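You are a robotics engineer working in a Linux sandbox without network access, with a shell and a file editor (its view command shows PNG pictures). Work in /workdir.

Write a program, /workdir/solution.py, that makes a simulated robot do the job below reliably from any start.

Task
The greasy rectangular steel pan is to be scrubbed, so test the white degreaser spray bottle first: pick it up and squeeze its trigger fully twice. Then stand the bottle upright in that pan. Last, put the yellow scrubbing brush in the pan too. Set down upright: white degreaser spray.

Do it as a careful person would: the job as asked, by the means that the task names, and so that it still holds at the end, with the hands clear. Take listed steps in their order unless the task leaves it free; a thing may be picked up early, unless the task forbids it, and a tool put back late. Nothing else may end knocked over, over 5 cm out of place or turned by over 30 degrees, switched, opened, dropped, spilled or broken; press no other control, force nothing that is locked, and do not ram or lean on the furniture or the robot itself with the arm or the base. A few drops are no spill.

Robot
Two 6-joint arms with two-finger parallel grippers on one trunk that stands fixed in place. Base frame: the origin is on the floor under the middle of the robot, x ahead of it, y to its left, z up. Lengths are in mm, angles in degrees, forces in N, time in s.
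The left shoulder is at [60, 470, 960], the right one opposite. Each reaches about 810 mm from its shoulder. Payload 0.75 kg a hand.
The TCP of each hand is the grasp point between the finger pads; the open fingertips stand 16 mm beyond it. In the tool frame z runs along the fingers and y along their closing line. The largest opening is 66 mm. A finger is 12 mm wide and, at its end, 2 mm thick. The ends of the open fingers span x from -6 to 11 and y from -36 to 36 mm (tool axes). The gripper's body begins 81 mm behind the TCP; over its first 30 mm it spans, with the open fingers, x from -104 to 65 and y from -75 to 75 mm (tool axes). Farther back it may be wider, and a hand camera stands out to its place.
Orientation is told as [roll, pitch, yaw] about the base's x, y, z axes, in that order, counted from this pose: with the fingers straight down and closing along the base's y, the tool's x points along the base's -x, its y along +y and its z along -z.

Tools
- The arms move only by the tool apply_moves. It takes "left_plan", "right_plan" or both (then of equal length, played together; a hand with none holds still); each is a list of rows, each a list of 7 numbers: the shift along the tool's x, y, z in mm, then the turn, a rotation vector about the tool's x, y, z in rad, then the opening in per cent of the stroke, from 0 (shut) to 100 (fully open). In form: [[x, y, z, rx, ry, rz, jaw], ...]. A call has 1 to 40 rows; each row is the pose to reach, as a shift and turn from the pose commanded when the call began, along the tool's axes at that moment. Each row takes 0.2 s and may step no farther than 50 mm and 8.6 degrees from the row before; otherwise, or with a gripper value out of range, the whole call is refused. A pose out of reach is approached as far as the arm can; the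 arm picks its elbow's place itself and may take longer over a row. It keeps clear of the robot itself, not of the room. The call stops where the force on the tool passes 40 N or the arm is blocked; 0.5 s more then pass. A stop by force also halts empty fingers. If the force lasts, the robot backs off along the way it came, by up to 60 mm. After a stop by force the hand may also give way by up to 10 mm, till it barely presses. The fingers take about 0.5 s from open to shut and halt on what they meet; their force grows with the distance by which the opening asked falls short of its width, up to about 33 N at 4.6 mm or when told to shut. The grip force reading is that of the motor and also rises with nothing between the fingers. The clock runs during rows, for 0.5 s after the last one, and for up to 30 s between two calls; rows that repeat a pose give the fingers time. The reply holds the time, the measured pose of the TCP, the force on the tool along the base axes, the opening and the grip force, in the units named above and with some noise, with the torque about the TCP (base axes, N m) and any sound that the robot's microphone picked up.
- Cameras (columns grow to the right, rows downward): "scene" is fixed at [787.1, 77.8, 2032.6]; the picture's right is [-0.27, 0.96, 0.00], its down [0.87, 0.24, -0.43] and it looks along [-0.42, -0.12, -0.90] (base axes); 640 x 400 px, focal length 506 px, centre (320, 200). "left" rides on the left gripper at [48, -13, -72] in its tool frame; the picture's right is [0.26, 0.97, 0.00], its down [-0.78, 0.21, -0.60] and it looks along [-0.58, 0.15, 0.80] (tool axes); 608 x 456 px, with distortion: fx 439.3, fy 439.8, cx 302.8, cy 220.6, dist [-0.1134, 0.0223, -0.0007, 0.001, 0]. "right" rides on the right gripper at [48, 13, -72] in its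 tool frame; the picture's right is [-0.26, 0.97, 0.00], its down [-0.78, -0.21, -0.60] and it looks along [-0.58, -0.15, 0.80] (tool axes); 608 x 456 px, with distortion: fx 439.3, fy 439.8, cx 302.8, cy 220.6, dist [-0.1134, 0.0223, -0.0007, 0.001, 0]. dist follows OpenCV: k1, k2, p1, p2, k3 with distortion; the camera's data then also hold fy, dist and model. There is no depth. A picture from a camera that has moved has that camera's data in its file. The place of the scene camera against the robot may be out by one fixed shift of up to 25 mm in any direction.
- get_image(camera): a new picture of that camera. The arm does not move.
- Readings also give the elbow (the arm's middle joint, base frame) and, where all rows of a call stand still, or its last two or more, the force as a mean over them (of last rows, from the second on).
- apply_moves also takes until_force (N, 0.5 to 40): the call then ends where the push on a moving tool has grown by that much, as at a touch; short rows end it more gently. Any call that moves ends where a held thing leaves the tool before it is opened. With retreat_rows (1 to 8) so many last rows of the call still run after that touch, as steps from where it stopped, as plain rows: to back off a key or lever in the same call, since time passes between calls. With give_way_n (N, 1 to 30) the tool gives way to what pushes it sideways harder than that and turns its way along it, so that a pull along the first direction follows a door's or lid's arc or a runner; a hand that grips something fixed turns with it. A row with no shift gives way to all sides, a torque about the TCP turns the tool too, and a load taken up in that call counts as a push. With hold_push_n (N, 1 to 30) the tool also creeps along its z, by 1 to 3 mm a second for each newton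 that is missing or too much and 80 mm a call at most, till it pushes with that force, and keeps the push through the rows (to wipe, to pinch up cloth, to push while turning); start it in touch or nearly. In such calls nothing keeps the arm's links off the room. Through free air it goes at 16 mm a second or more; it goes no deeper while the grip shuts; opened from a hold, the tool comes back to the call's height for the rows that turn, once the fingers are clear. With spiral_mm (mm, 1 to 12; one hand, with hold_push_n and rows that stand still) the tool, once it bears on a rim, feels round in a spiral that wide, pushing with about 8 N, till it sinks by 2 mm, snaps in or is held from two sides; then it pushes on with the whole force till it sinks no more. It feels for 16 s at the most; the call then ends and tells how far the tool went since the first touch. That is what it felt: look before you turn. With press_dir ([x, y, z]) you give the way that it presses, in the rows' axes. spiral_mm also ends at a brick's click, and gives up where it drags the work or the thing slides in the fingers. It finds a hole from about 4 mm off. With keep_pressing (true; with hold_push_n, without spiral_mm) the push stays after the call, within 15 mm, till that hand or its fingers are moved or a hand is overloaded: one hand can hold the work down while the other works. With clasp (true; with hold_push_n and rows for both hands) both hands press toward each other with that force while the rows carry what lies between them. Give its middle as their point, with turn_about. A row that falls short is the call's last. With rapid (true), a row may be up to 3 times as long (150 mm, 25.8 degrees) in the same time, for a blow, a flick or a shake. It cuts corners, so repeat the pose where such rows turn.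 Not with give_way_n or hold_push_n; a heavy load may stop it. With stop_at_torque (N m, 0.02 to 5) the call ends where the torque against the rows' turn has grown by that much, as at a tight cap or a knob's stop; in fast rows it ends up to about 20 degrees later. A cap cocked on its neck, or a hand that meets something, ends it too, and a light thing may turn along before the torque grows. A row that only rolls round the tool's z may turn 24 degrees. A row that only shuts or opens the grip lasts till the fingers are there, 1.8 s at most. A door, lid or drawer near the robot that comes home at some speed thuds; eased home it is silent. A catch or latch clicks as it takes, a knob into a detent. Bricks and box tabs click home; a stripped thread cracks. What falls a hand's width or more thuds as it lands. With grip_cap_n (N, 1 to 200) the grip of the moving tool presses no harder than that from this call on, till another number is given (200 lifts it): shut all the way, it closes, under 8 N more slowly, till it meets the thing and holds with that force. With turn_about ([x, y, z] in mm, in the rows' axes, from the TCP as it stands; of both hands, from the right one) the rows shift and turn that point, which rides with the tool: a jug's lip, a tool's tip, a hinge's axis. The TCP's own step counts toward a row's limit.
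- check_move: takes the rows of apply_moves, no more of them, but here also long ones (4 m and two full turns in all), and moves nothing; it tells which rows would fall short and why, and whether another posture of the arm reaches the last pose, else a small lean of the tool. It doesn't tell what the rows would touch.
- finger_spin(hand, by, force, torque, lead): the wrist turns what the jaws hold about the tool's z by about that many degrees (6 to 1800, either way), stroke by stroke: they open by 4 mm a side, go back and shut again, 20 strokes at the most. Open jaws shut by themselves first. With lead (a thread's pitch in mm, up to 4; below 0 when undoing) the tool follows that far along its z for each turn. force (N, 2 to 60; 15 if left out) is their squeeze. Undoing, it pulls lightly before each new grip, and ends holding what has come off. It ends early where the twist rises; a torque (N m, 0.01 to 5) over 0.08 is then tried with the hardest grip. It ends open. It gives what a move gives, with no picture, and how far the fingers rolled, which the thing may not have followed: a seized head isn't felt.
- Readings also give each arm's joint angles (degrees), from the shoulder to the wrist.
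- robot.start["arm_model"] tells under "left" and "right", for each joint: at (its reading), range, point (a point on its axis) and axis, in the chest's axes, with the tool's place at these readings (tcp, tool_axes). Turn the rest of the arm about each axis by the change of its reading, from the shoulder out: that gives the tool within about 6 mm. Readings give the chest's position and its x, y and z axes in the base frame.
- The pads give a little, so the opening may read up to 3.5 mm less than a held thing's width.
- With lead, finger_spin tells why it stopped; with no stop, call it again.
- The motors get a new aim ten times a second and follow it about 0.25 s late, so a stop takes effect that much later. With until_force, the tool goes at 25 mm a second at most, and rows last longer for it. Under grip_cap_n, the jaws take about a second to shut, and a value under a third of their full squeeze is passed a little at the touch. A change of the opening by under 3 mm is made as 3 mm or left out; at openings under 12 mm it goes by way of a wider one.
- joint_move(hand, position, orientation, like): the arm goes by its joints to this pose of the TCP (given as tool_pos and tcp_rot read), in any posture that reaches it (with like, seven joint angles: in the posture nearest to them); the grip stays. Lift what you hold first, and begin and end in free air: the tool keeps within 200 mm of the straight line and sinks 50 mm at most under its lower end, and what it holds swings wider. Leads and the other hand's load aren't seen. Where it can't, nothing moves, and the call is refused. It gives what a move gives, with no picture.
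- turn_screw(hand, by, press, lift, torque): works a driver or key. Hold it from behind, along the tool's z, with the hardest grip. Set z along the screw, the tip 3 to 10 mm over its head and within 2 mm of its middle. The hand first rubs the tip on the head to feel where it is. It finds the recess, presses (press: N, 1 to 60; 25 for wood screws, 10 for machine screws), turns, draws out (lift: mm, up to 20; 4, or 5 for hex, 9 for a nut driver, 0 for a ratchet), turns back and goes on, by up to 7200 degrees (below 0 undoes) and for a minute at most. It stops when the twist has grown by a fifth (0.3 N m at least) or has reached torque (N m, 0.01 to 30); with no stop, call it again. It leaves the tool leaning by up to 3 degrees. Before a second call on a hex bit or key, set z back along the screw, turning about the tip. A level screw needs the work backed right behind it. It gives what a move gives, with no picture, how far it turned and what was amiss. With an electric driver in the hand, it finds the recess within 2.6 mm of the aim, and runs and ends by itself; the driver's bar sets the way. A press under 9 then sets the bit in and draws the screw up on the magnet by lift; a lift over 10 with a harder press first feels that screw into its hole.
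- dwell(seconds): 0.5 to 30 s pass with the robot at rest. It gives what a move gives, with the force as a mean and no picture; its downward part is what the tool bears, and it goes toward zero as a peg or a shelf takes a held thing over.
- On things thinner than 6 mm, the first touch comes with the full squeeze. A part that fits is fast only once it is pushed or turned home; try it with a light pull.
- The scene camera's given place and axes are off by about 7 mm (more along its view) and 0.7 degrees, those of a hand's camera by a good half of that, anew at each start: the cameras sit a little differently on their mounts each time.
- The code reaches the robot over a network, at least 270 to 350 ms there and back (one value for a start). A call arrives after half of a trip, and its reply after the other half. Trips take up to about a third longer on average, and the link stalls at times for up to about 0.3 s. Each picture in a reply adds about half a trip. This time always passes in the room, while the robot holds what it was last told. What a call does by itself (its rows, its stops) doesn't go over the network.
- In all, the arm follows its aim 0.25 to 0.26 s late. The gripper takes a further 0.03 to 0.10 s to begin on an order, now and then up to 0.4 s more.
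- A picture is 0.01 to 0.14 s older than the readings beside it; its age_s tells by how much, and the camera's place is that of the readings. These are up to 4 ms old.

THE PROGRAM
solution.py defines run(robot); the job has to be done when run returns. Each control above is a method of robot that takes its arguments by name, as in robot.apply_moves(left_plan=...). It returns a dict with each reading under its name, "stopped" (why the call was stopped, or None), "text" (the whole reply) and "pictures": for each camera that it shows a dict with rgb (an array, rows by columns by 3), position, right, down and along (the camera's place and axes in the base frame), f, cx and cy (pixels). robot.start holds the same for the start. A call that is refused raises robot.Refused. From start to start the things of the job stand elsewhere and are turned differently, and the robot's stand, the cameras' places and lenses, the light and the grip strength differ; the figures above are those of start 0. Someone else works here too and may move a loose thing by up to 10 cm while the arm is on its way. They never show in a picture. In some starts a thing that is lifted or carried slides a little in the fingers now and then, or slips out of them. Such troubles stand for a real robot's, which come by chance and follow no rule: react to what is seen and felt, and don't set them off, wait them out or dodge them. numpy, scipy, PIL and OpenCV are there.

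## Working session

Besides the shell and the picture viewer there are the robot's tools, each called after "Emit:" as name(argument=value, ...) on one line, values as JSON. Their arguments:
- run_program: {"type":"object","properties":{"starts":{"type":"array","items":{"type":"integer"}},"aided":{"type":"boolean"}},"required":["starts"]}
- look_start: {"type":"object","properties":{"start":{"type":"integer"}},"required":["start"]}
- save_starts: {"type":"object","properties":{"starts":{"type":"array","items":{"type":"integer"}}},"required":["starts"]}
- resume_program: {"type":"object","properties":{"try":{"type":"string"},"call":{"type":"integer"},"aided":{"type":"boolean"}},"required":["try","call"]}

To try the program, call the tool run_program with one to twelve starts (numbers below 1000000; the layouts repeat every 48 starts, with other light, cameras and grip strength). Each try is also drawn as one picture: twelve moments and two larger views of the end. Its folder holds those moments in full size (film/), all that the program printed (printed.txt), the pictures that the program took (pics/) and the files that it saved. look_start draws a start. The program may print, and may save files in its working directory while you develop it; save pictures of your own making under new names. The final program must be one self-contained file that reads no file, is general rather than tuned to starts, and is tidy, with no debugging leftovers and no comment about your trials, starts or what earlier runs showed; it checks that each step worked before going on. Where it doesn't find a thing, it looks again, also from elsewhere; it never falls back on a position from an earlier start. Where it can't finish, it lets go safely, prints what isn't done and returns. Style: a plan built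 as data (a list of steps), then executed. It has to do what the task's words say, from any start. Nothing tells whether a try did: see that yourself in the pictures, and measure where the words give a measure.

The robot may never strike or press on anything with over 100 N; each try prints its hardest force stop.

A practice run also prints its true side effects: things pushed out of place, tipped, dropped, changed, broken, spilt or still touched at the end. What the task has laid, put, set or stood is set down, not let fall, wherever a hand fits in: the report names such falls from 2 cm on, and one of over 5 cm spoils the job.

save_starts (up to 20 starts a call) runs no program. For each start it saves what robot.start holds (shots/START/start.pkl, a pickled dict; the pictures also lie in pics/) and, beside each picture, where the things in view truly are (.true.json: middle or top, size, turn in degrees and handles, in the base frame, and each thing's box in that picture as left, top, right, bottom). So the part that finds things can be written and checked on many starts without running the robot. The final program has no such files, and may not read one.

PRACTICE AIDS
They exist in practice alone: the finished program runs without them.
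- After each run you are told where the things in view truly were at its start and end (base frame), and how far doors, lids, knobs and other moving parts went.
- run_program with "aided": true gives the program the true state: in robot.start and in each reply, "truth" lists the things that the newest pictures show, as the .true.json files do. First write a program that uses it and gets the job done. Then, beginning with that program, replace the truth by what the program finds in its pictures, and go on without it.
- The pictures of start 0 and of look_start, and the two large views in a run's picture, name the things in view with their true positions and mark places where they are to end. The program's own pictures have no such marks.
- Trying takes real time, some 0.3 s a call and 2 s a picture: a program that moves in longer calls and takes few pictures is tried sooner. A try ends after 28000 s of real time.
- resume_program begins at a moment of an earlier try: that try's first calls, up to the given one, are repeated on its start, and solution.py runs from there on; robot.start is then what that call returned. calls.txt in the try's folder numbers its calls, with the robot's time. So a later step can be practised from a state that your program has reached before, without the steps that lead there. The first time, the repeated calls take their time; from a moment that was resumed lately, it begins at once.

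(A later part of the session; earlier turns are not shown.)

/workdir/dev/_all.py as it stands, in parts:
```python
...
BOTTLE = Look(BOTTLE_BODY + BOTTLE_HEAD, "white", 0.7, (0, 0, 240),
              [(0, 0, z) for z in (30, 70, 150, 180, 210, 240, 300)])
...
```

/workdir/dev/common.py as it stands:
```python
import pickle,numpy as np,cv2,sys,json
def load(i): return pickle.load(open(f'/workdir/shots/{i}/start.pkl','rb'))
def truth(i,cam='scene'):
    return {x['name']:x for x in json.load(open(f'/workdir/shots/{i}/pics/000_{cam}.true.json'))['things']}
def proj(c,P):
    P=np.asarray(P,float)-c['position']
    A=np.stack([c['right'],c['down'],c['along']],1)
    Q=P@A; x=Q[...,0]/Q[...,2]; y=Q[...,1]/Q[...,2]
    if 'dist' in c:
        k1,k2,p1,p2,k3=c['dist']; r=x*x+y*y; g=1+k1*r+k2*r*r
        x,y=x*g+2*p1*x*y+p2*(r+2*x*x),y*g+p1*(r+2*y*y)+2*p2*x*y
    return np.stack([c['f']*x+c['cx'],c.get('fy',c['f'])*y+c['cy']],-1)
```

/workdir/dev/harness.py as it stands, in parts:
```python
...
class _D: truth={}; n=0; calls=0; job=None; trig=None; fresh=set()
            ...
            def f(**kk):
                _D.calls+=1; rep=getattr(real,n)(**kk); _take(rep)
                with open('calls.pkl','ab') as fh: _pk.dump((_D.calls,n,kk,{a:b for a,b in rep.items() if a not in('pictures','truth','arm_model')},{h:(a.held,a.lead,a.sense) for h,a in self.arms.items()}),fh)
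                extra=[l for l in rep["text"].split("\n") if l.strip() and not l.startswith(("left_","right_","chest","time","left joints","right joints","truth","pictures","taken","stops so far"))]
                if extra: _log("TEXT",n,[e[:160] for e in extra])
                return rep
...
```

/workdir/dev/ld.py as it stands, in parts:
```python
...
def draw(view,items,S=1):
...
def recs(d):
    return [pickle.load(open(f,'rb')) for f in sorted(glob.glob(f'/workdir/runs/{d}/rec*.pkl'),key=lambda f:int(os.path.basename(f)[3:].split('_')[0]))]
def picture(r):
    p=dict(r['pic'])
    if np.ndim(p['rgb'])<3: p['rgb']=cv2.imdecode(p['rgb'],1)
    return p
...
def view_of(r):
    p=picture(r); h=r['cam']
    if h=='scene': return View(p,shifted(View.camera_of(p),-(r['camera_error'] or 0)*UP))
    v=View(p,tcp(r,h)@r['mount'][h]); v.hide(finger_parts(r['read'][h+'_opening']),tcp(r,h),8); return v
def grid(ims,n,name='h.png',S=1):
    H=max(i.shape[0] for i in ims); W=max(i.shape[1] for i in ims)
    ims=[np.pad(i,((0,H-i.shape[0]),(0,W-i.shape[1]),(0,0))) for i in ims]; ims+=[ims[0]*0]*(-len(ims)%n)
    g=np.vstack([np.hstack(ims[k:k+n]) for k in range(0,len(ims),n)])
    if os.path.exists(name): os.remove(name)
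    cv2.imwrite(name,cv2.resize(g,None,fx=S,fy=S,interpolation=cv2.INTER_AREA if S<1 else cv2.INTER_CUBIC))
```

Emit:
run_program(starts=[2016,2024,2027,2028,2029,2031,2034,2035,2039,2044,2052,2059], aided=true)

```text
start 2016: the program ran to its end; ended at 290 s after 135 calls; force stops 0; side effects: none; picture: runs/036_start2016/film.png
truly, at the start (base frame, mm): white degreaser spray middle [590.0, -339.0, 1010.0], turned 122.0 degrees; degreaser trigger middle [608.0, -367.0, 1120.0], turned to -0.0 degrees (shut 0.0, open 22.0); gastro pan top [430.0, 70.0, 859.0], turned -146.0 degrees; scrubbing brush middle [424.0, -193.0, 897.0], turned 2.0 degrees; steam pan middle [430.0, 70.0, 905.0], turned -146.0 degrees; sponge middle [700.0, 455.0, 871.0]
truly, at the end (base frame, mm): white degreaser spray middle [534.0, 71.0, 1014.0], turned 159.0 degrees; degreaser trigger middle [565.0, 59.0, 1124.0], turned to -0.0 degrees (shut 0.0, open 22.0); gastro pan top [430.0, 70.0, 859.0], turned -146.0 degrees; scrubbing brush middle [394.0, 58.0, 901.0], turned 61.0 degrees; steam pan middle [430.0, 70.0, 905.0], turned -146.0 degrees
truly, parts that move: degreaser trigger turns from 0 (shut) to 22 (open) degrees: -0 at the start, -0 to 22 on the way, -0 at the end; dish soap pump slides from 0 (shut) to 20 (open) mm: -0 at the start, -0 to -0 on the way, -0 at the end; utensil drawer slides from 0 (shut) to 400 (open) mm: 0 at the start, 0 to 0 on the way, 0 at the end; sanitiser pump slides from 0 (shut) to 20 (open) mm: -0 at the start, -0 to -0 on the way, -0 at the end
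  setback: the right hand's camera doesn't see the brush
END calls 135 pics 48 t 289.1 cpu 27

start 2024: the program ran to its end; ended at 388 s after 163 calls; force stops 0; side effects: none; picture: runs/036_start2024/film.png
truly, at the start (base frame, mm): white degreaser spray middle [544.0, -252.0, 1010.0], turned -5.0 degrees; degreaser trigger middle [511.0, -249.0, 1120.0], turned to -0.0 degrees (shut 0.0, open 22.0); gastro pan top [470.0, 147.0, 859.0], turned 0.0 degrees; scrubbing brush middle [313.0, -110.0, 897.0], turned 5.0 degrees; steam pan middle [470.0, 147.0, 905.0], turned 0.0 degrees; baked-on ramekin middle [580.0, -593.0, 878.0], turned -90.0 degrees
truly, at the end (base frame, mm): white degreaser spray middle [383.0, 89.0, 1014.0], turned 42.0 degrees; degreaser trigger middle [358.0, 66.0, 1124.0], turned to -0.0 degrees (shut 0.0, open 22.0); scrubbing brush middle [553.0, 151.0, 901.0], turned -70.0 degrees; steam pan middle [470.0, 147.0, 905.0], turned 0.0 degrees
truly, parts that move: degreaser trigger turns from 0 (shut) to 22 (open) degrees: -0 at the start, -0 to 22 on the way, -0 at the end; utensil drawer slides from 0 (shut) to 400 (open) mm: 0 at the start, 0 to 0 on the way, 0 at the end; sanitiser pump slides from 0 (shut) to 20 (open) mm: -0 at the start, -0 to -0 on the way, -0 at the end; dish soap pump slides from 0 (shut) to 20 (open) mm: -0 at the start, -0 to -0 on the way, -0 at the end
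END calls 163 pics 49 t 386.6 cpu 29

start 2027: the program ran to its end; ended at 353 s after 168 calls; force stops 0; side effects: none; picture: runs/036_start2027/film.png
truly, at the start (base frame, mm): white degreaser spray middle [574.0, -139.0, 1010.0], turned -55.0 degrees; degreaser trigger middle [555.0, -111.0, 1120.0], turned to -0.0 degrees (shut 0.0, open 22.0); gastro pan top [481.0, 151.0, 859.0], turned -154.0 degrees; scrubbing brush middle [371.0, -221.0, 897.0], turned 88.0 degrees; steam pan middle [481.0, 151.0, 905.0], turned -154.0 degrees
truly, at the end (base frame, mm): white degreaser spray middle [427.0, 71.0, 1014.0], turned -11.0 degrees; degreaser trigger middle [394.0, 77.0, 1124.0], turned to -0.0 degrees (shut 0.0, open 22.0); gastro pan top [481.0, 151.0, 859.0], turned -154.0 degrees; scrubbing brush middle [550.0, 190.0, 901.0], turned -45.0 degrees; steam pan middle [481.0, 151.0, 905.0], turned -154.0 degrees
truly, parts that move: degreaser trigger turns from 0 (shut) to 22 (open) degrees: -0 at the start, -0 to 22 on the way, -0 at the end; utensil drawer slides from 0 (shut) to 400 (open) mm: 0 at the start, 0 to 0 on the way, 0 at the end; dish soap pump slides from 0 (shut) to 20 (open) mm: -0 at the start, -0 to -0 on the way, -0 at the end; towel drawer slides from 0 (shut) to 400 (open) mm: 0 at the start, 0 to 0 on the way, 0 at the end
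  setback: the right hand's camera doesn't see the brush
END calls 168 pics 55 t 352.5 cpu 32

start 2028: the program ran to its end; ended at 1002 s after 373 calls; force stops 0; side effects: degreaser is still touched; picture: runs/036_start2028/film.png
truly, at the start (base frame, mm): white degreaser spray middle [543.0, -190.0, 1010.0], turned -24.0 degrees; degreaser trigger middle [512.0, -177.0, 1120.0], turned to -0.0 degrees (shut 0.0, open 22.0); gastro pan top [435.0, 106.0, 859.0], turned -154.0 degrees; scrubbing brush middle [444.0, -433.0, 897.0], turned 159.0 degrees; steam pan middle [435.0, 106.0, 905.0], turned -154.0 degrees; sponge middle [700.0, 455.0, 871.0]
truly, at the end (base frame, mm): white degreaser spray middle [366.0, 101.0, 1117.0], turned 34.0 degrees; degreaser trigger middle [339.0, 81.0, 1227.0], turned to -0.0 degrees (shut 0.0, open 22.0); gastro pan top [435.0, 106.0, 859.0], turned -154.0 degrees; scrubbing brush middle [444.0, -433.0, 897.0], turned 159.0 degrees; steam pan middle [435.0, 106.0, 905.0], turned -154.0 degrees
truly, parts that move: degreaser trigger turns from 0 (shut) to 22 (open) degrees: -0 at the start, -0 to 14.7 on the way, -0 at the end; utensil drawer slides from 0 (shut) to 400 (open) mm: 0 at the start, 0 to 0 on the way, 0 at the end; dish soap pump slides from 0 (shut) to 20 (open) mm: -0 at the start, -0 to -0 on the way, -0 at the end
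  setback: the trigger does not go all the way
  setback: the trigger does not go all the way
  setback: the trigger does not go all the way
  setback: the trigger does not go all the way
  setback: the trigger does not go all the way
  setback: the trigger does not go all the way
  setback: the trigger does not go all the way
  setback: the trigger does not go all the way
  setback: the trigger does not go all the way
  setback: there is no free place on the counter for the bottle
  setback: there is no free place on the counter for the bottle
  setback: there is no free place on the counter for the bottle
  setback: there is no free place on the counter for the bottle
Not done: bring the free hand to the trigger; squeeze the trigger fully; squeeze the trigger fully again; stan
END calls 373 pics 154 t 1001.1 cpu 76

start 2029: the program ran to its end; ended at 361 s after 159 calls; force stops 0; side effects: degreaser tipped; degreaser was dropped, not set down; picture: runs/036_start2029/film.png
truly, at the start (base frame, mm): white degreaser spray middle [528.0, -306.0, 1010.0], turned 37.0 degrees; degreaser trigger middle [501.0, -326.0, 1120.0], turned to -0.0 degrees (shut 0.0, open 22.0); gastro pan top [444.0, 103.0, 859.0], turned -5.0 degrees; scrubbing brush middle [356.0, -273.0, 897.0], turned 131.0 degrees; steam pan middle [444.0, 103.0, 905.0], turned -5.0 degrees; sponge middle [750.0, 505.0, 871.0]
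truly, at the end (base frame, mm): white degreaser spray middle [407.0, -388.0, 893.0], turned 28.0 degrees; degreaser trigger middle [435.0, -497.0, 870.0], turned to -0.0 degrees (shut 0.0, open 22.0); gastro pan top [444.0, 103.0, 859.0], turned -5.0 degrees; scrubbing brush middle [320.0, -519.0, 897.0], turned 93.0 degrees; steam pan middle [444.0, 103.0, 905.0], turned -5.0 degrees
truly, parts that move: degreaser trigger turns from 0 (shut) to 22 (open) degrees: -0 at the start, -0 to -0 on the way, -0 at the end; utensil drawer slides from 0 (shut) to 400 (open) mm: 0 at the start, 0 to 0 on the way, 0 at the end; dish soap pump slides from 0 (shut) to 20 (open) mm: -0 at the start, -0 to -0 on the way, -0 at the end; sanitiser pump slides from 0 (shut) to 20 (open) mm: -0 at the start, -0 to -0 on the way, -0 at the end
  setback: the bottle has been moved
  setback: the right hand's camera doesn't see the bottle
  setback: the right hand's camera doesn't see the bottle
  setback: the right hand's camera doesn't see the bottle
  setback: the right hand's camera doesn't see the bottle
  setback: the right hand's camera doesn't see the bottle
  setback: the right hand's camera doesn't see the bottle
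  setback: not seen: bottle
  setback: not seen: bottle
Not done: find the pan, the bottle and the brush; pick up the bottle; bring the free hand to the trigger; sque
END calls 159 pics 56 t 358.9 cpu 89

start 2031: the program ran to its end; ended at 400 s after 188 calls; force stops 0; side effects: none; picture: runs/036_start2031/film.png
truly, at the start (base frame, mm): white degreaser spray middle [626.0, -151.0, 1010.0], turned -31.0 degrees; degreaser trigger middle [598.0, -133.0, 1120.0], turned to -0.0 degrees (shut 0.0, open 22.0); gastro pan top [504.0, 126.0, 859.0], turned -81.0 degrees; scrubbing brush middle [380.0, -351.0, 897.0], turned 25.0 degrees; steam pan middle [504.0, 126.0, 905.0], turned -81.0 degrees; sponge middle [700.0, 505.0, 871.0]
truly, at the end (base frame, mm): white degreaser spray middle [567.0, 48.0, 1014.0], turned 101.0 degrees; degreaser trigger middle [573.0, 15.0, 1124.0], turned to -0.0 degrees (shut 0.0, open 22.0); gastro pan top [504.0, 126.0, 859.0], turned -81.0 degrees; scrubbing brush middle [476.0, 122.0, 901.0], turned -95.0 degrees; steam pan middle [504.0, 126.0, 905.0], turned -81.0 degrees
truly, parts that move: degreaser trigger turns from 0 (shut) to 22 (open) degrees: -0 at the start, -0 to 22 on the way, -0 at the end; dish soap pump slides from 0 (shut) to 20 (open) mm: -0 at the start, -0 to -0 on the way, -0 at the end; utensil drawer slides from 0 (shut) to 400 (open) mm: 0 at the start, 0 to 0 on the way, 0 at the end
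slide 25
END calls 188 pics 60 t 399.5 cpu 44

start 2034: the program ran to its end; ended at 367 s after 165 calls; force stops 0; side effects: none; picture: runs/036_start2034/film.png
truly, at the start (base frame, mm): white degreaser spray middle [562.0, -204.0, 1010.0], turned -153.0 degrees; degreaser trigger middle [592.0, -188.0, 1120.0], turned to -0.0 degrees (shut 0.0, open 22.0); gastro pan top [434.0, 135.0, 859.0], turned -164.0 degrees; scrubbing brush middle [335.0, -278.0, 897.0], turned -16.0 degrees; steam pan middle [434.0, 135.0, 905.0], turned -164.0 degrees
truly, at the end (base frame, mm): white degreaser spray middle [533.0, 113.0, 1014.0], turned -161.0 degrees; degreaser trigger middle [565.0, 123.0, 1124.0], turned to -0.0 degrees (shut 0.0, open 22.0); gastro pan top [434.0, 135.0, 859.0], turned -164.0 degrees; scrubbing brush middle [388.0, 109.0, 901.0], turned 79.0 degrees; steam pan middle [434.0, 135.0, 905.0], turned -164.0 degrees
truly, parts that move: degreaser trigger turns from 0 (shut) to 22 (open) degrees: -0 at the start, -0 to 22 on the way, -0 at the end; utensil drawer slides from 0 (shut) to 400 (open) mm: 0 at the start, 0 to 0 on the way, 0 at the end; dish soap pump slides from 0 (shut) to 20 (open) mm: -0 at the start, -0 to -0 on the way, -0 at the end; towel drawer slides from 0 (shut) to 400 (open) mm: 0 at the start, 0 to 0 on the way, 0 at the end
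slide 45
END calls 165 pics 56 t 366.0 cpu 39

start 2035: the program ran to its end; ended at 249 s after 108 calls; force stops 0; side effects: none; picture: runs/036_start2035/film.png
truly, at the start (base frame, mm): white degreaser spray middle [560.0, -146.0, 1010.0], turned 101.0 degrees; degreaser trigger middle [567.0, -179.0, 1120.0], turned to -0.0 degrees (shut 0.0, open 22.0); gastro pan top [460.0, 125.0, 859.0], turned -179.0 degrees; scrubbing brush middle [473.0, -316.0, 897.0], turned -11.0 degrees; steam pan middle [460.0, 125.0, 905.0], turned -179.0 degrees
truly, at the end (base frame, mm): white degreaser spray middle [460.0, -115.0, 1010.0], turned 158.0 degrees; degreaser trigger middle [491.0, -128.0, 1120.0], turned to -0.0 degrees (shut 0.0, open 22.0); gastro pan top [460.0, 125.0, 859.0], turned -179.0 degrees; scrubbing brush middle [473.0, -316.0, 897.0], turned -11.0 degrees; steam pan middle [460.0, 125.0, 905.0], turned -179.0 degrees
truly, parts that move: degreaser trigger turns from 0 (shut) to 22 (open) degrees: -0 at the start, -0 to 22 on the way, -0 at the end; utensil drawer slides from 0 (shut) to 400 (open) mm: 0 at the start, 0 to 0 on the way, 0 at the end; dish soap pump slides from 0 (shut) to 20 (open) mm: -0 at the start, -0 to -0 on the way, -0 at the end; sanitiser pump slides from 0 (shut) to 20 (open) mm: -0 at the start, -0 to -0 on the way, -0 at the end
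  setback: the right arm finds no free way
  setback: the right arm finds no free way
  setback: the right arm finds no free way
  setback: the right arm finds no free way
  setback: the right arm finds no free way
  setback: the right arm finds no free way
  setback: the right arm finds no free way
  setback: the right arm finds no free way
  setback: the right arm finds no free way
Not done: stand the bottle upright in the pan; pick up the brush; put the brush in the pan; take the hands cle
END calls 108 pics 54 t 249.3 cpu 56

start 2039: the program ran to its end; ended at 350 s after 157 calls; force stops 0; side effects: none; picture: runs/036_start2039/film.png
truly, at the start (base frame, mm): white degreaser spray middle [513.0, -291.0, 1010.0], turned -52.0 degrees; degreaser trigger middle [492.0, -265.0, 1120.0], turned to -0.0 degrees (shut 0.0, open 22.0); gastro pan top [414.0, 154.0, 859.0], turned -155.0 degrees; scrubbing brush middle [305.0, -308.0, 897.0], turned -64.0 degrees; steam pan middle [414.0, 154.0, 905.0], turned -155.0 degrees; sponge middle [700.0, 555.0, 871.0]
truly, at the end (base frame, mm): white degreaser spray middle [348.0, 70.0, 1014.0], turned -43.0 degrees; gastro pan top [414.0, 154.0, 859.0], turned -155.0 degrees; scrubbing brush middle [480.0, 195.0, 901.0], turned 143.0 degrees; steam pan middle [414.0, 154.0, 905.0], turned -155.0 degrees
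truly, parts that move: degreaser trigger turns from 0 (shut) to 22 (open) degrees: -0 at the start, -0 to 22 on the way, -0 at the end; utensil drawer slides from 0 (shut) to 400 (open) mm: 0 at the start, 0 to 0 on the way, 0 at the end; sanitiser pump slides from 0 (shut) to 20 (open) mm: -0 at the start, -0 to -0 on the way, -0 at the end; dish soap pump slides from 0 (shut) to 20 (open) mm: -0 at the start, -0 to -0 on the way, -0 at the end; towel drawer slides from 0 (shut) to 400 (open) mm: 0 at the start, 0 to 0 on the way, 0 at the end
END calls 157 pics 49 t 349.7 cpu 30

start 2044: the program ran to its end; ended at 423 s after 176 calls; force stops 1, the hardest at 40 N; side effects: none; picture: runs/036_start2044/film.png
truly, at the start (base frame, mm): white degreaser spray middle [680.0, -216.0, 1010.0], turned -98.0 degrees; degreaser trigger middle [684.0, -182.0, 1120.0], turned to -0.0 degrees (shut 0.0, open 22.0); gastro pan top [469.0, 152.0, 859.0], turned -32.0 degrees; scrubbing brush middle [343.0, -331.0, 897.0], turned -104.0 degrees; steam pan middle [469.0, 152.0, 905.0], turned -32.0 degrees; sponge middle [700.0, 555.0, 871.0]
truly, at the end (base frame, mm): white degreaser spray middle [496.0, 75.0, 1014.0], turned -89.0 degrees; gastro pan top [469.0, 152.0, 859.0], turned -32.0 degrees; scrubbing brush middle [463.0, 200.0, 901.0], turned -16.0 degrees; steam pan middle [469.0, 152.0, 905.0], turned -32.0 degrees
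truly, parts that move: degreaser trigger turns from 0 (shut) to 22 (open) degrees: -0 at the start, -0 to 22 on the way, -0 at the end; dish soap pump slides from 0 (shut) to 20 (open) mm: -0 at the start, -0 to -0 on the way, -0 at the end; sanitiser pump slides from 0 (shut) to 20 (open) mm: -0 at the start, -0 to -0 on the way, -0 at the end; utensil drawer slides from 0 (shut) to 400 (open) mm: 0 at the start, 0 to 0 on the way, 0 at the end; towel drawer slides from 0 (shut) to 400 (open) mm: 0 at the start, 0 to 0 on the way, 0 at the end
  setback: a pose is out of the right arm's reach
  setback: a move was stopped: stopped in row 37 (right hand): the force on the tool passed its limit at 40 N 
END calls 176 pics 53 t 422.7 cpu 38

start 2052: the program ran to its end; ended at 86 s after 33 calls; force stops 0; side effects: degreaser is still touched; picture: runs/036_start2052/film.png
truly, at the start (base frame, mm): white degreaser spray middle [681.0, -189.0, 1010.0], turned -32.0 degrees; degreaser trigger middle [653.0, -171.0, 1120.0], turned to -0.0 degrees (shut 0.0, open 22.0); gastro pan top [509.0, 89.0, 859.0], turned 9.0 degrees; scrubbing brush middle [437.0, -190.0, 897.0], turned -71.0 degrees; steam pan middle [509.0, 89.0, 905.0], turned 9.0 degrees
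truly, at the end (base frame, mm): white degreaser spray middle [701.0, -181.0, 1069.0], turned -32.0 degrees; degreaser trigger middle [673.0, -163.0, 1179.0], turned to -0.0 degrees (shut 0.0, open 22.0); gastro pan top [509.0, 89.0, 859.0], turned 9.0 degrees; scrubbing brush middle [437.0, -190.0, 897.0], turned -71.0 degrees; steam pan middle [509.0, 89.0, 905.0], turned 9.0 degrees; dish soap pump middle [931.0, -250.0, 1074.0], slid to -0.0 (shut 0.0, open 20.0); carrot end middle [783.0, -125.0, 863.0], turned -10.0 degrees; carrot end middle [823.0, -140.0, 863.0], turned -90.0 degrees; stock pot lid middle [908.0, 40.0, 1069.0], turned 0.0 degrees; dish soap bottle middle [950.0, -250.0, 947.0], turned -90.0 degrees; sanitiser pump middle [931.0, -410.0, 1074.0], slid to -0.0 (shut 0.0, open 20.0); stock pot middle [908.0, 40.0, 951.0], turned 0.0 degrees; sanitiser bottle middle [950.0, -410.0, 947.0], turned -90.0 degrees; steel scourer middle [838.0, -450.0, 872.0], turned -90.0 degrees
truly, parts that move: degreaser trigger turns from 0 (shut) to 22 (open) degrees: -0 at the start, -0 to -0 on the way, -0 at the end; sanitiser pump slides from 0 (shut) to 20 (open) mm: -0 at the start, -0 to -0 on the way, -0 at the end; dish soap pump slides from 0 (shut) to 20 (open) mm: -0 at the start, -0 to -0 on the way, -0 at the end; utensil drawer slides from 0 (shut) to 400 (open) mm: 0 at the start, 0 to 0 on the way, 0 at the end
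  setback: the right arm finds no free way
  setback: the right arm finds no free way
  setback: the right arm finds no free way
  setback: the right arm finds no free way
  setback: the right arm finds no free way
  setback: the right arm finds no free way
  setback: the right arm finds no free way
  setback: the right arm finds no free way
  setback: the right arm finds no free way
  setback: there is no free place on the counter for the bottle
  setback: there is no free place on the counter for the bottle
  setback: there is no free place on the counter for the bottle
  setback: there is no free place on the counter for the bottle
Not done: bring the free hand to the trigger; squeeze the trigger fully; squeeze the trigger fully again; stan
END calls 33 pics 19 t 42.6 cpu 48

start 2059: the program ran to its end; ended at 287 s after 123 calls; force stops 0; side effects: none; picture: runs/036_start2059/film.png
truly, at the start (base frame, mm): white degreaser spray middle [638.0, -282.0, 1010.0], turned -141.0 degrees; degreaser trigger middle [664.0, -261.0, 1120.0], turned to -0.0 degrees (shut 0.0, open 22.0); gastro pan top [418.0, 89.0, 859.0], turned -115.0 degrees; scrubbing brush middle [364.0, -384.0, 897.0], turned -120.0 degrees; steam pan middle [418.0, 89.0, 905.0], turned -115.0 degrees; sponge middle [700.0, 505.0, 871.0]
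truly, at the end (base frame, mm): white degreaser spray middle [391.0, 153.0, 1014.0], turned -78.0 degrees; degreaser trigger middle [384.0, 186.0, 1124.0], turned to -0.0 degrees (shut 0.0, open 22.0); gastro pan top [418.0, 89.0, 859.0], turned -115.0 degrees; scrubbing brush middle [440.0, 35.0, 901.0], turned -136.0 degrees; steam pan middle [418.0, 89.0, 905.0], turned -115.0 degrees
truly, parts that move: degreaser trigger turns from 0 (shut) to 22 (open) degrees: -0 at the start, -0 to 22 on the way, -0 at the end; sanitiser pump slides from 0 (shut) to 20 (open) mm: -0 at the start, -0 to -0 on the way, -0 at the end; dish soap pump slides from 0 (shut) to 20 (open) mm: -0 at the start, -0 to -0 on the way, -0 at the end; utensil drawer slides from 0 (shut) to 400 (open) mm: 0 at the start, 0 to 0 on the way, 0 at the end; towel drawer slides from 0 (shut) to 400 (open) mm: 0 at the start, 0 to 0 on the way, 0 at the end
END calls 123 pics 41 t 286.6 cpu 29
```

```bash
cd /workdir; L(){ grep -v TEXT runs/036_start$1/log.txt | cut -c1-200; }; echo 2028; L 2028 | sed -n '5,40p'; L 2028 | grep SHUT | cut -c1-150 | head -8; echo 2029; L 2029 | head -42
```

```text
2028
pick up the bottle
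   [3 t7] pick right bottle bearing -110 dip -8
   [5 t17] #2 survey bottle [ 561. -224.  855.] 156 err [ 11.6 -31.7] brush [ 452. -471.  855.] 158 err [  8.1 -37.9] pan [450.  78. 855.] 26 err [ 14.7 -27.7]
   [6 t17] #3 r bottle sc 0.59 seen 0.51 col 1.00 d [7.3 8.4 3. ] dyaw -3 tilt 3.6 tcp [ 41.6 135.7 209.7]
   [8 t21] #4 r bottle sc 0.64 seen 0.40 col 1.00 d [1.1 2.5 0.2] dyaw -0 tilt 4.6 tcp [ 42.3 127.2 212.5]
   [10 t25] #5 r bottle sc 0.61 seen 0.36 col 1.00 d [-3.2  1.9 -1.8] dyaw 1 tilt 4.5 tcp [ 24.3  70.9 222.6]
   [12 t28] #6 r bottle sc 0.65 seen 0.45 col 1.00 d [-1.   0.2 -1.6] dyaw -1 tilt 4.1 tcp [ 12.9  38.7 217.7]
   [14 t32] #7 r bottle sc 0.67 seen 0.60 col 1.00 d [-1.   1.6  1.2] dyaw 1 tilt 4.2 tcp [ -3.5  -2.7 215.4]
   [21 t42] picked right bottle open 30.6 grip [ -3.2  -4.5 214.1] bias [ 3.2 14.6  0.8] true [ 549.  -198.5  909. ] yaw 157 tilt 2
bring the free hand to the trigger
   [21 t42] route right 2 legs
   [25 t62] carried to [379.2  51.  991.5] yaw -179 err 1.3 open 30.6 q [ 53.  14.  88. -41. -25.  44.]
   [28 t66] #13 l bottle sc 0.88 seen 0.47 col 1.00 d [-21.9  -2.9   0.2] dyaw 2 tilt 4.1 tcp [  76.  -104.2  273.4]
   [30 t70] #14 l bottle sc 0.80 seen 0.44 col 1.00 d [-3.3 -1.8 -0.2] dyaw -1 tilt 3.8 tcp [100.5 -96.6 273.3]
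   [32 t73] #15 l bottle sc 0.87 seen 0.44 col 1.00 d [ 2.1  0.2 -2. ] dyaw 0 tilt 3.7 tcp [ 72.7 -61.3 279.8]
   [34 t76] #16 l bottle sc 0.88 seen 0.48 col 1.00 d [ 0.8  0.7 -0.5] dyaw 0 tilt 3.9 tcp [ 51.4 -37.1 272.8]
   [36 t80] #17 l bottle sc 0.74 seen 0.57 col 1.00 d [ 0.1  0.2 -1.7] dyaw -0 tilt 3.9 tcp [ 30.8 -16.8 264.5]
squeeze the trigger fully
   [38 t80] #19 l bottle sc 0.74 seen 0.57 col 1.00 d [ 0.   0.1 -0.7] dyaw 1 tilt 3.9 tcp [ 30.8 -16.8 265.1]
   [40 t84] #20 l bottle sc 0.63 seen 0.49 col 1.00 d [ 0.1  0.7 -0.9] dyaw 0 tilt 3.5 tcp [ 13.    0.9 255.8]
   [44 t101] SHUT 56.8 true [362.5  55.7 978. ] yaw 177 tilt 2 inpan [ 87.2  13.5 123. ] trigger 12.6
   [49 t119] #23 l bottle sc 0.75 seen 0.55 col 0.75 d [1.1 2.9 0.2] dyaw -5 tilt 3.4 tcp [ 34.8 -12.3 263.5]
   [51 t123] #24 l bottle sc 0.62 seen 0.49 col 1.00 d [ 1.2  1.7 -1.3] dyaw 0 tilt 3.0 tcp [ 16.5   2.5 258.1]
   [55 t139] SHUT 57.1 true [362.5  56.4 976. ] yaw 175 tilt 1 inpan [ 86.9  12.8 121. ] trigger 13.4
  setback: the trigger does not go all the way
   [61 t162] #26 survey brush [ 452. -471.  855.] 158 err [  8.1 -38.1] pan [450.  78. 855.] 26 err [ 14.7 -27.7]
bring the free hand to the trigger
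   [64 t173] carried to [430.8  48.8 990. ] yaw 180 err 2.4 open 30.3 q [ 49.  21.  77. -53. -26.  57.]
   [67 t177] #29 l bottle sc 0.82 seen 0.36 col 1.00 d [ 1.9  6.5 -1.6] dyaw -6 tilt 2.7 tcp [112.9 -80.4 278.7]
   [69 t181] #30 l bottle sc 0.82 seen 0.44 col 1.00 d [ 3.   2.3 -2.3] dyaw 1 tilt 2.8 tcp [103.8 -94.2 275.4]
   [71 t184] #31 l bottle sc 0.83 seen 0.53 col 1.00 d [ 0.1  0.1 -2.3] dyaw 0 tilt 2.7 tcp [ 70.8 -62.5 280.5]
   [73 t187] #32 l bottle sc 0.81 seen 0.55 col 1.00 d [-0.4 -0.4 -1.3] dyaw -0 tilt 2.8 tcp [ 48.4 -37.7 272.6]
   [75 t191] #33 l bottle sc 0.70 seen 0.58 col 1.00 d [-0.1  0.1 -1.4] dyaw 0 tilt 2.8 tcp [ 31.8 -16.8 264. ]
squeeze the trigger fully
   [77 t191] #35 l bottle sc 0.70 seen 0.58 col 1.00 d [ 0.   0.2 -0.8] dyaw -6 tilt 2.7 tcp [ 31.8 -16.6 264.7]
   [79 t195] #36 l bottle sc 0.63 seen 0.48 col 0.80 d [-0.5  0.4 -0.6] dyaw 0 tilt 2.6 tcp [ 13.    1.5 256.2]
   [44 t101] SHUT 56.8 true [362.5  55.7 978. ] yaw 177 tilt 2 inpan [ 87.2  13.5 123. ] trigger 12.6
   [55 t139] SHUT 57.1 true [362.5  56.4 976. ] yaw 175 tilt 1 inpan [ 86.9  12.8 121. ] trigger 13.4
   [83 t208] SHUT 57.1 true [414.5  61.4 973. ] yaw 175 tilt 1 inpan [ 38.   31.1 118. ] trigger 13.4
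   [94 t240] SHUT 57.1 true [414.5  62.4 970. ] yaw 175 tilt 1 inpan [ 37.5  30.2 115. ] trigger 13.5
   [122 t310] SHUT 56.4 true [362.5 110.5 974. ] yaw -176 tilt 1 inpan [ 63.2 -35.8 119. ] trigger 13.4
   [133 t350] SHUT 57.1 true [363.5 110.5 971. ] yaw -176 tilt 1 inpan [ 62.3 -35.4 116. ] trigger 13.6
   [160 t419] SHUT 56.8 true [414.5 110.3 973. ] yaw 174 tilt 1 inpan [ 16.6 -12.9 118. ] trigger 13.8
   [170 t447] SHUT 56.8 true [414.5 111.3 970. ] yaw 174 tilt 1 inpan [ 16.1 -13.8 115. ] trigger 13.7
2029
take the hands out of the view
   [0 t0] #0 survey bottle [ 499. -305.  855.] -142 err [-34.   -2.7] brush [ 319. -274.  855.] 132 err [-37.3  -1. ] pan [409. 103. 855.] 175 err [-35.3   0.1]
find the pan, the bottle and the brush
   [3 t6] #1 survey bottle [ 499. -305.  855.] -142 err [-34.   -2.5] brush [ 319. -274.  855.] 132 err [-37.2  -1.1] pan [409. 103. 855.] 175 err [-35.3   0.1]
pick up the bottle
   [3 t6] pick right bottle bearing 130 dip -8
   [3 t6] route right 2 legs
   [6 t19] #2 survey bottle [ 499. -305.  855.] -142 err [-34.  -3.] brush [ 319. -274.  855.] 132 err [-37.2  -1.1] pan [409. 103. 855.] 175 err [-35.3   0.1]
   [7 t19] #3 r bottle sc 0.84 seen 0.38 col 1.00 d [ 34.7 -26.3 -14.3] dyaw -5 tilt 2.1 tcp [ 107.2 -134.1  224.4]
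   [9 t23] #4 r bottle sc 0.85 seen 0.37 col 1.00 d [ 0.7  2.1 -0.7] dyaw 0 tilt 3.5 tcp [ 84.5 -98.7 213.1]
   [11 t26] #5 r bottle sc 0.83 seen 0.45 col 1.00 d [0.4 3.  2.4] dyaw 0 tilt 3.5 tcp [ 51.8 -54.7 213. ]
   [13 t30] #6 r bottle sc 0.83 seen 0.60 col 1.00 d [0.9 0.9 2.2] dyaw -0 tilt 3.4 tcp [ 26.8 -30.7 214.2]
   [15 t34] #7 r bottle sc 0.77 seen 0.33 col 1.00 d [1.2 1.  2.9] dyaw 0 tilt 3.1 tcp [ -0.5   1.9 213.3]
   [23 t45] picked right bottle open 32.0 grip [ -3.5   3.2 216.2] bias [ 37.9 -19.3  -7.6] true [ 534.2 -303.1  914. ] yaw -143 tilt 1
bring the free hand to the trigger
   [26 t61] carried to [ 351.5 -132.8  907.7] yaw -60 err 3.2 open 31.3 q [ 35.  -8. 130. -48. -50.  40.]
   [31 t70] touch 23.6 xy [-1.1 -1.4] open 31.3 true [ 328.2 -130.7  853. ] yaw -54 tilt 6
pick up the bottle
   [37 t90] pick left bottle bearing -10 dip -8
   [39 t94] #13 survey bottle [ 301. -157.  855.] 114 err [-35.9  -1.9] brush [ 319. -274.  855.] 132 err [-37.2  -1.1] pan [409. 103. 855.] 175 err [-35.3   0.1]
  setback: the bottle has been moved
   [41 t100] #14 survey bottle [ 301. -157.  855.] 114 err [-35.9  -1.9] brush [ 319. -274.  855.] 132 err [-37.2  -1.1] pan [409. 103. 855.] 175 err [-35.3   0.1]
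pick up the bottle
   [41 t100] pick right bottle bearing -100 dip -8
   [41 t100] route right 2 legs
   [50 t119] #15 survey bottle [ 301. -157.  855.] 114 err [-36.   -1.5] brush [ 319. -274.  855.] 132 err [-37.2  -1.1] pan [409. 103. 855.] 175 err [-35.3   0.1]
   [51 t119] #16 r bottle sc 0.29 seen 0.36 col 1.00 d [13.9  2.4 -5.8] dyaw -4 tilt 0.9 tcp [ 13.3 143.5 219.4]
   [52 t119] #17 r bottle sc 0.30 seen 0.35 col 1.00 d [57.4 -4.6 21. ] dyaw -3 tilt 1.2 tcp [ 38.5 182.  195.4]
  setback: the right hand's camera doesn't see the bottle
   [52 t119] route right 2 legs
   [55 t131] #18 survey bottle [ 301. -157.  855.] 114 err [-36.   -1.6] brush [ 319. -274.  855.] 132 err [-37.2  -1.1] pan [409. 103. 855.] 175 err [-35.3   0. ]
pick up the bottle
   [55 t131] pick right bottle bearing -100 dip -8
   [55 t131] route right 2 legs
   [64 t150] #19 survey bottle [ 301. -157.  855.] 114 err [-35.9  -1.6] brush [ 319. -274.  855.] 132 err [-37.2  -1.1] pan [409. 103. 855.] 175 err [-35.3   0. ]
   [65 t150] #20 r bottle sc 0.21 seen 0.34 col 1.00 d [-62.6  -8.    5.1] dyaw -12 tilt 3.4 tcp [ -8.7  67.6 209.7]
   [66 t150] #21 r bottle sc 0.30 seen 0.39 col 1.00 d [57.7 -5.8 21.5] dyaw -1 tilt 0.8 tcp [ 49.4 179.3 193.8]
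  setback: the right hand's camera doesn't see the bottle
   [66 t150] route right 2 legs
   [69 t162] #22 survey bottle [ 301. -157.  855.] 114 err [-35.9  -1.6] brush [ 319. -274.  855.] 132 err [-37.2  -1.1] pan [409. 103. 855.] 175 err [-35.3   0. ]
pick up the bottle
   [69 t162] pick right bottle bearing -100 dip -8
```

```bash
cd /workdir; L(){ grep -v TEXT runs/036_start$1/log.txt | cut -c1-200; }; L 2029 | sed -n '43,200p' | grep -v survey | head -50; cd dev; python - <<'E'
from ld import *
ims=[]
rs=recs('036_start2028')
for k in (20,21,23):
    r=rs[k-1]; ims.append(picture(r)['rgb'][:,:,::-1])
rs=recs('036_start2029')
for k in (15,16,17):
    r=rs[k-1]; v=view_of(r); ims.append(draw(v,[(BOTTLE.parts,f[1]) for f in r['fits']]))
grid(ims,3)
E
```

```text
   [69 t162] route right 2 legs
   [79 t180] #24 r bottle sc 0.25 seen 0.36 col 1.00 d [  0.7   1.3 -15.1] dyaw -8 tilt 3.9 tcp [  1.7 131.2 229.8]
   [80 t180] #25 r bottle sc 0.30 seen 0.36 col 1.00 d [59.  -2.9 22.5] dyaw -4 tilt 2.6 tcp [ 31.5 185.4 195. ]
  setback: the right hand's camera doesn't see the bottle
   [80 t180] route right 2 legs
pick up the bottle
   [83 t192] pick right bottle bearing -100 dip -8
   [83 t192] route right 2 legs
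   [93 t212] #28 r bottle sc 0.30 seen 0.38 col 1.00 d [10.   0.9 -6.8] dyaw -3 tilt 1.1 tcp [ 17.9 138.7 213.9]
   [94 t212] #29 r bottle sc 0.25 seen 0.30 col 1.00 d [58.  -7.1 24.3] dyaw -1 tilt 1.5 tcp [ 51.  179.1 185.8]
  setback: the right hand's camera doesn't see the bottle
   [94 t212] route right 2 legs
pick up the bottle
   [97 t224] pick right bottle bearing -100 dip -8
   [97 t224] route right 2 legs
   [107 t242] #32 r bottle sc 0.23 seen 0.34 col 1.00 d [-53.8  -6.   16.8] dyaw -15 tilt 3.9 tcp [-12.3  75.2 197.3]
   [108 t242] #33 r bottle sc 0.31 seen 0.28 col 1.00 d [56.1 -6.6 20.9] dyaw -2 tilt 0.7 tcp [ 42.5 179.3 196.3]
  setback: the right hand's camera doesn't see the bottle
   [108 t242] route right 2 legs
pick up the bottle
   [111 t254] pick right bottle bearing -100 dip -8
   [111 t254] route right 2 legs
   [121 t272] #36 r bottle sc 0.27 seen 0.35 col 0.99 d [ 15.1 -20.2 -10. ] dyaw -1 tilt 1.2 tcp [ 42.8 135.  225.2]
   [122 t272] #37 r bottle sc 0.33 seen 0.34 col 1.00 d [56.5 -5.7 22.4] dyaw -3 tilt 0.7 tcp [ 39.5 180.5 193.9]
  setback: the right hand's camera doesn't see the bottle
   [122 t272] route right 2 legs
find the pan, the bottle and the brush
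   [128 t290] #40 l bottle sc 0.18 seen 0.52 col 0.99 d [80.5 12.1 87.2] dyaw 107 tilt 2.8 tcp [454.9  57.5 383.5]
   [128 t290] #40 l bottle sc 0.11 seen 0.34 col 0.70 d [-17.6 -50.5 105.4] dyaw -99 tilt 2.6 tcp [-267.5 -130.   354.3]
   [128 t290] #40 l bottle sc 0.27 seen 0.66 col 0.91 d [ 28.6 -28.3 -47.7] dyaw -157 tilt 3.1 tcp [ 103.8 -100.2  499.6]
   [128 t290] #40 l bottle sc 0.20 seen 0.71 col 0.96 d [59.6 92.9 -5.2] dyaw -59 tilt 0.9 tcp [-828.1   63.8  451.4]
   [128 t290] #40 l bottle sc 0.27 seen 0.82 col 0.90 d [  90.1 -137.7  108.2] dyaw -47 tilt 1.5 tcp [-835.   238.7  361.2]
   [128 t290] #40 l bottle sc 0.26 seen 0.99 col 0.57 d [73.7 77.  34.7] dyaw -98 tilt 1.9 tcp [-304.3 -431.2  403. ]
   [128 t290] #40 l bottle sc 0.26 seen 1.00 col 0.51 d [  57.9 -108.    38. ] dyaw 123 tilt 3.5 tcp [496.9 122.3 380.5]
   [128 t290] #40 l bottle sc 0.22 seen 0.98 col 0.90 d [-37.3 -34.6  64.2] dyaw -93 tilt 2.3 tcp [ -51.6 -271.7  389.1]
   [128 t290] #40 l bottle sc 0.19 seen 0.69 col 0.78 d [-106.2   31.2  -36.2] dyaw 117 tilt 3.0 tcp [899.2  -2.4 489.1]
   [128 t290] #40 l bottle sc 0.29 seen 1.00 col 0.62 d [ 47.6 108.3 -30.8] dyaw 99 tilt 1.4 tcp [606.7 462.5 490.9]
   [128 t290] #40 l bottle sc 0.21 seen 1.00 col 0.99 d [114.6  99.1 -78.1] dyaw 96 tilt 2.8 tcp [419.9 577.  511.7]
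   [128 t290] #40 l bottle sc 0.19 seen 0.80 col 1.00 d [ 52.  112.  117.3] dyaw -47 tilt 2.6 tcp [-473.5 -323.3  329. ]
   [128 t290] #40 l bottle sc 0.38 seen 0.80 col 0.92 d [-59.4 -63.7 117.3] dyaw 158 tilt 5.0 tcp [453.8  78.6 323. ]
   [130 t295] #41 l bottle sc 0.07 seen 0.72 col 0.67 d [ 14.4  94.  105. ] dyaw 83 tilt 1.3 tcp [  1.4  74.5 279.1]
   [130 t295] #41 l bottle sc 0.07 seen 0.56 col 0.89 d [141.8  -0.9  46.8] dyaw 59 tilt 2.4 tcp [ 56.3 499.9 340.7]
   [130 t295] #41 l bottle sc 0.17 seen 0.99 col 0.97 d [-17.7  97.2 -27.7] dyaw 102 tilt 1.3 tcp [ 58.1 233.2 413.9]
   [130 t295] #41 l bottle sc 0.09 seen 0.50 col 0.94 d [-27.5 110.7  51.6] dyaw 42 tilt 4.2 tcp [-188.5  432.3  339.8]
   [130 t295] #41 l bottle sc 0.18 seen 1.00 col 0.91 d [-141.6  -52.6  -30. ] dyaw -23 tilt 3.2 tcp [-352.6   10.6  416.7]
   [132 t299] #42 l bottle sc 0.11 seen 0.43 col 0.85 d [  -6.3 -139.6  -17.9] dyaw 40 tilt 0.6 tcp [115.7 359.9 358.4]
   [132 t299] #42 l bottle sc 0.13 seen 0.54 col 0.84 d [ 44.  -43.7 -48.4] dyaw -0 tilt 1.6 tcp [-192.9   49.6  388.4]
   [132 t299] #42 l bottle sc 0.16 seen 0.23 col 1.00 d [-124.2  -26.5   -0.1] dyaw 0 tilt 0.4 tcp [-223.9   39.3  338.2]
   [135 t306] #43 r bottle sc 0.00 seen 0.00 col 0.00 d [   6.2   -6.2 -133.6] dyaw 120 tilt 0.0 tcp [ 29.7 114.6 582.9]
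   [135 t306] #43 r bottle sc 0.27 seen 0.20 col 1.00 d [ -5.4 149.3  39.1] dyaw -140 tilt 2.0 tcp [334.2 229.7 397.8]
```

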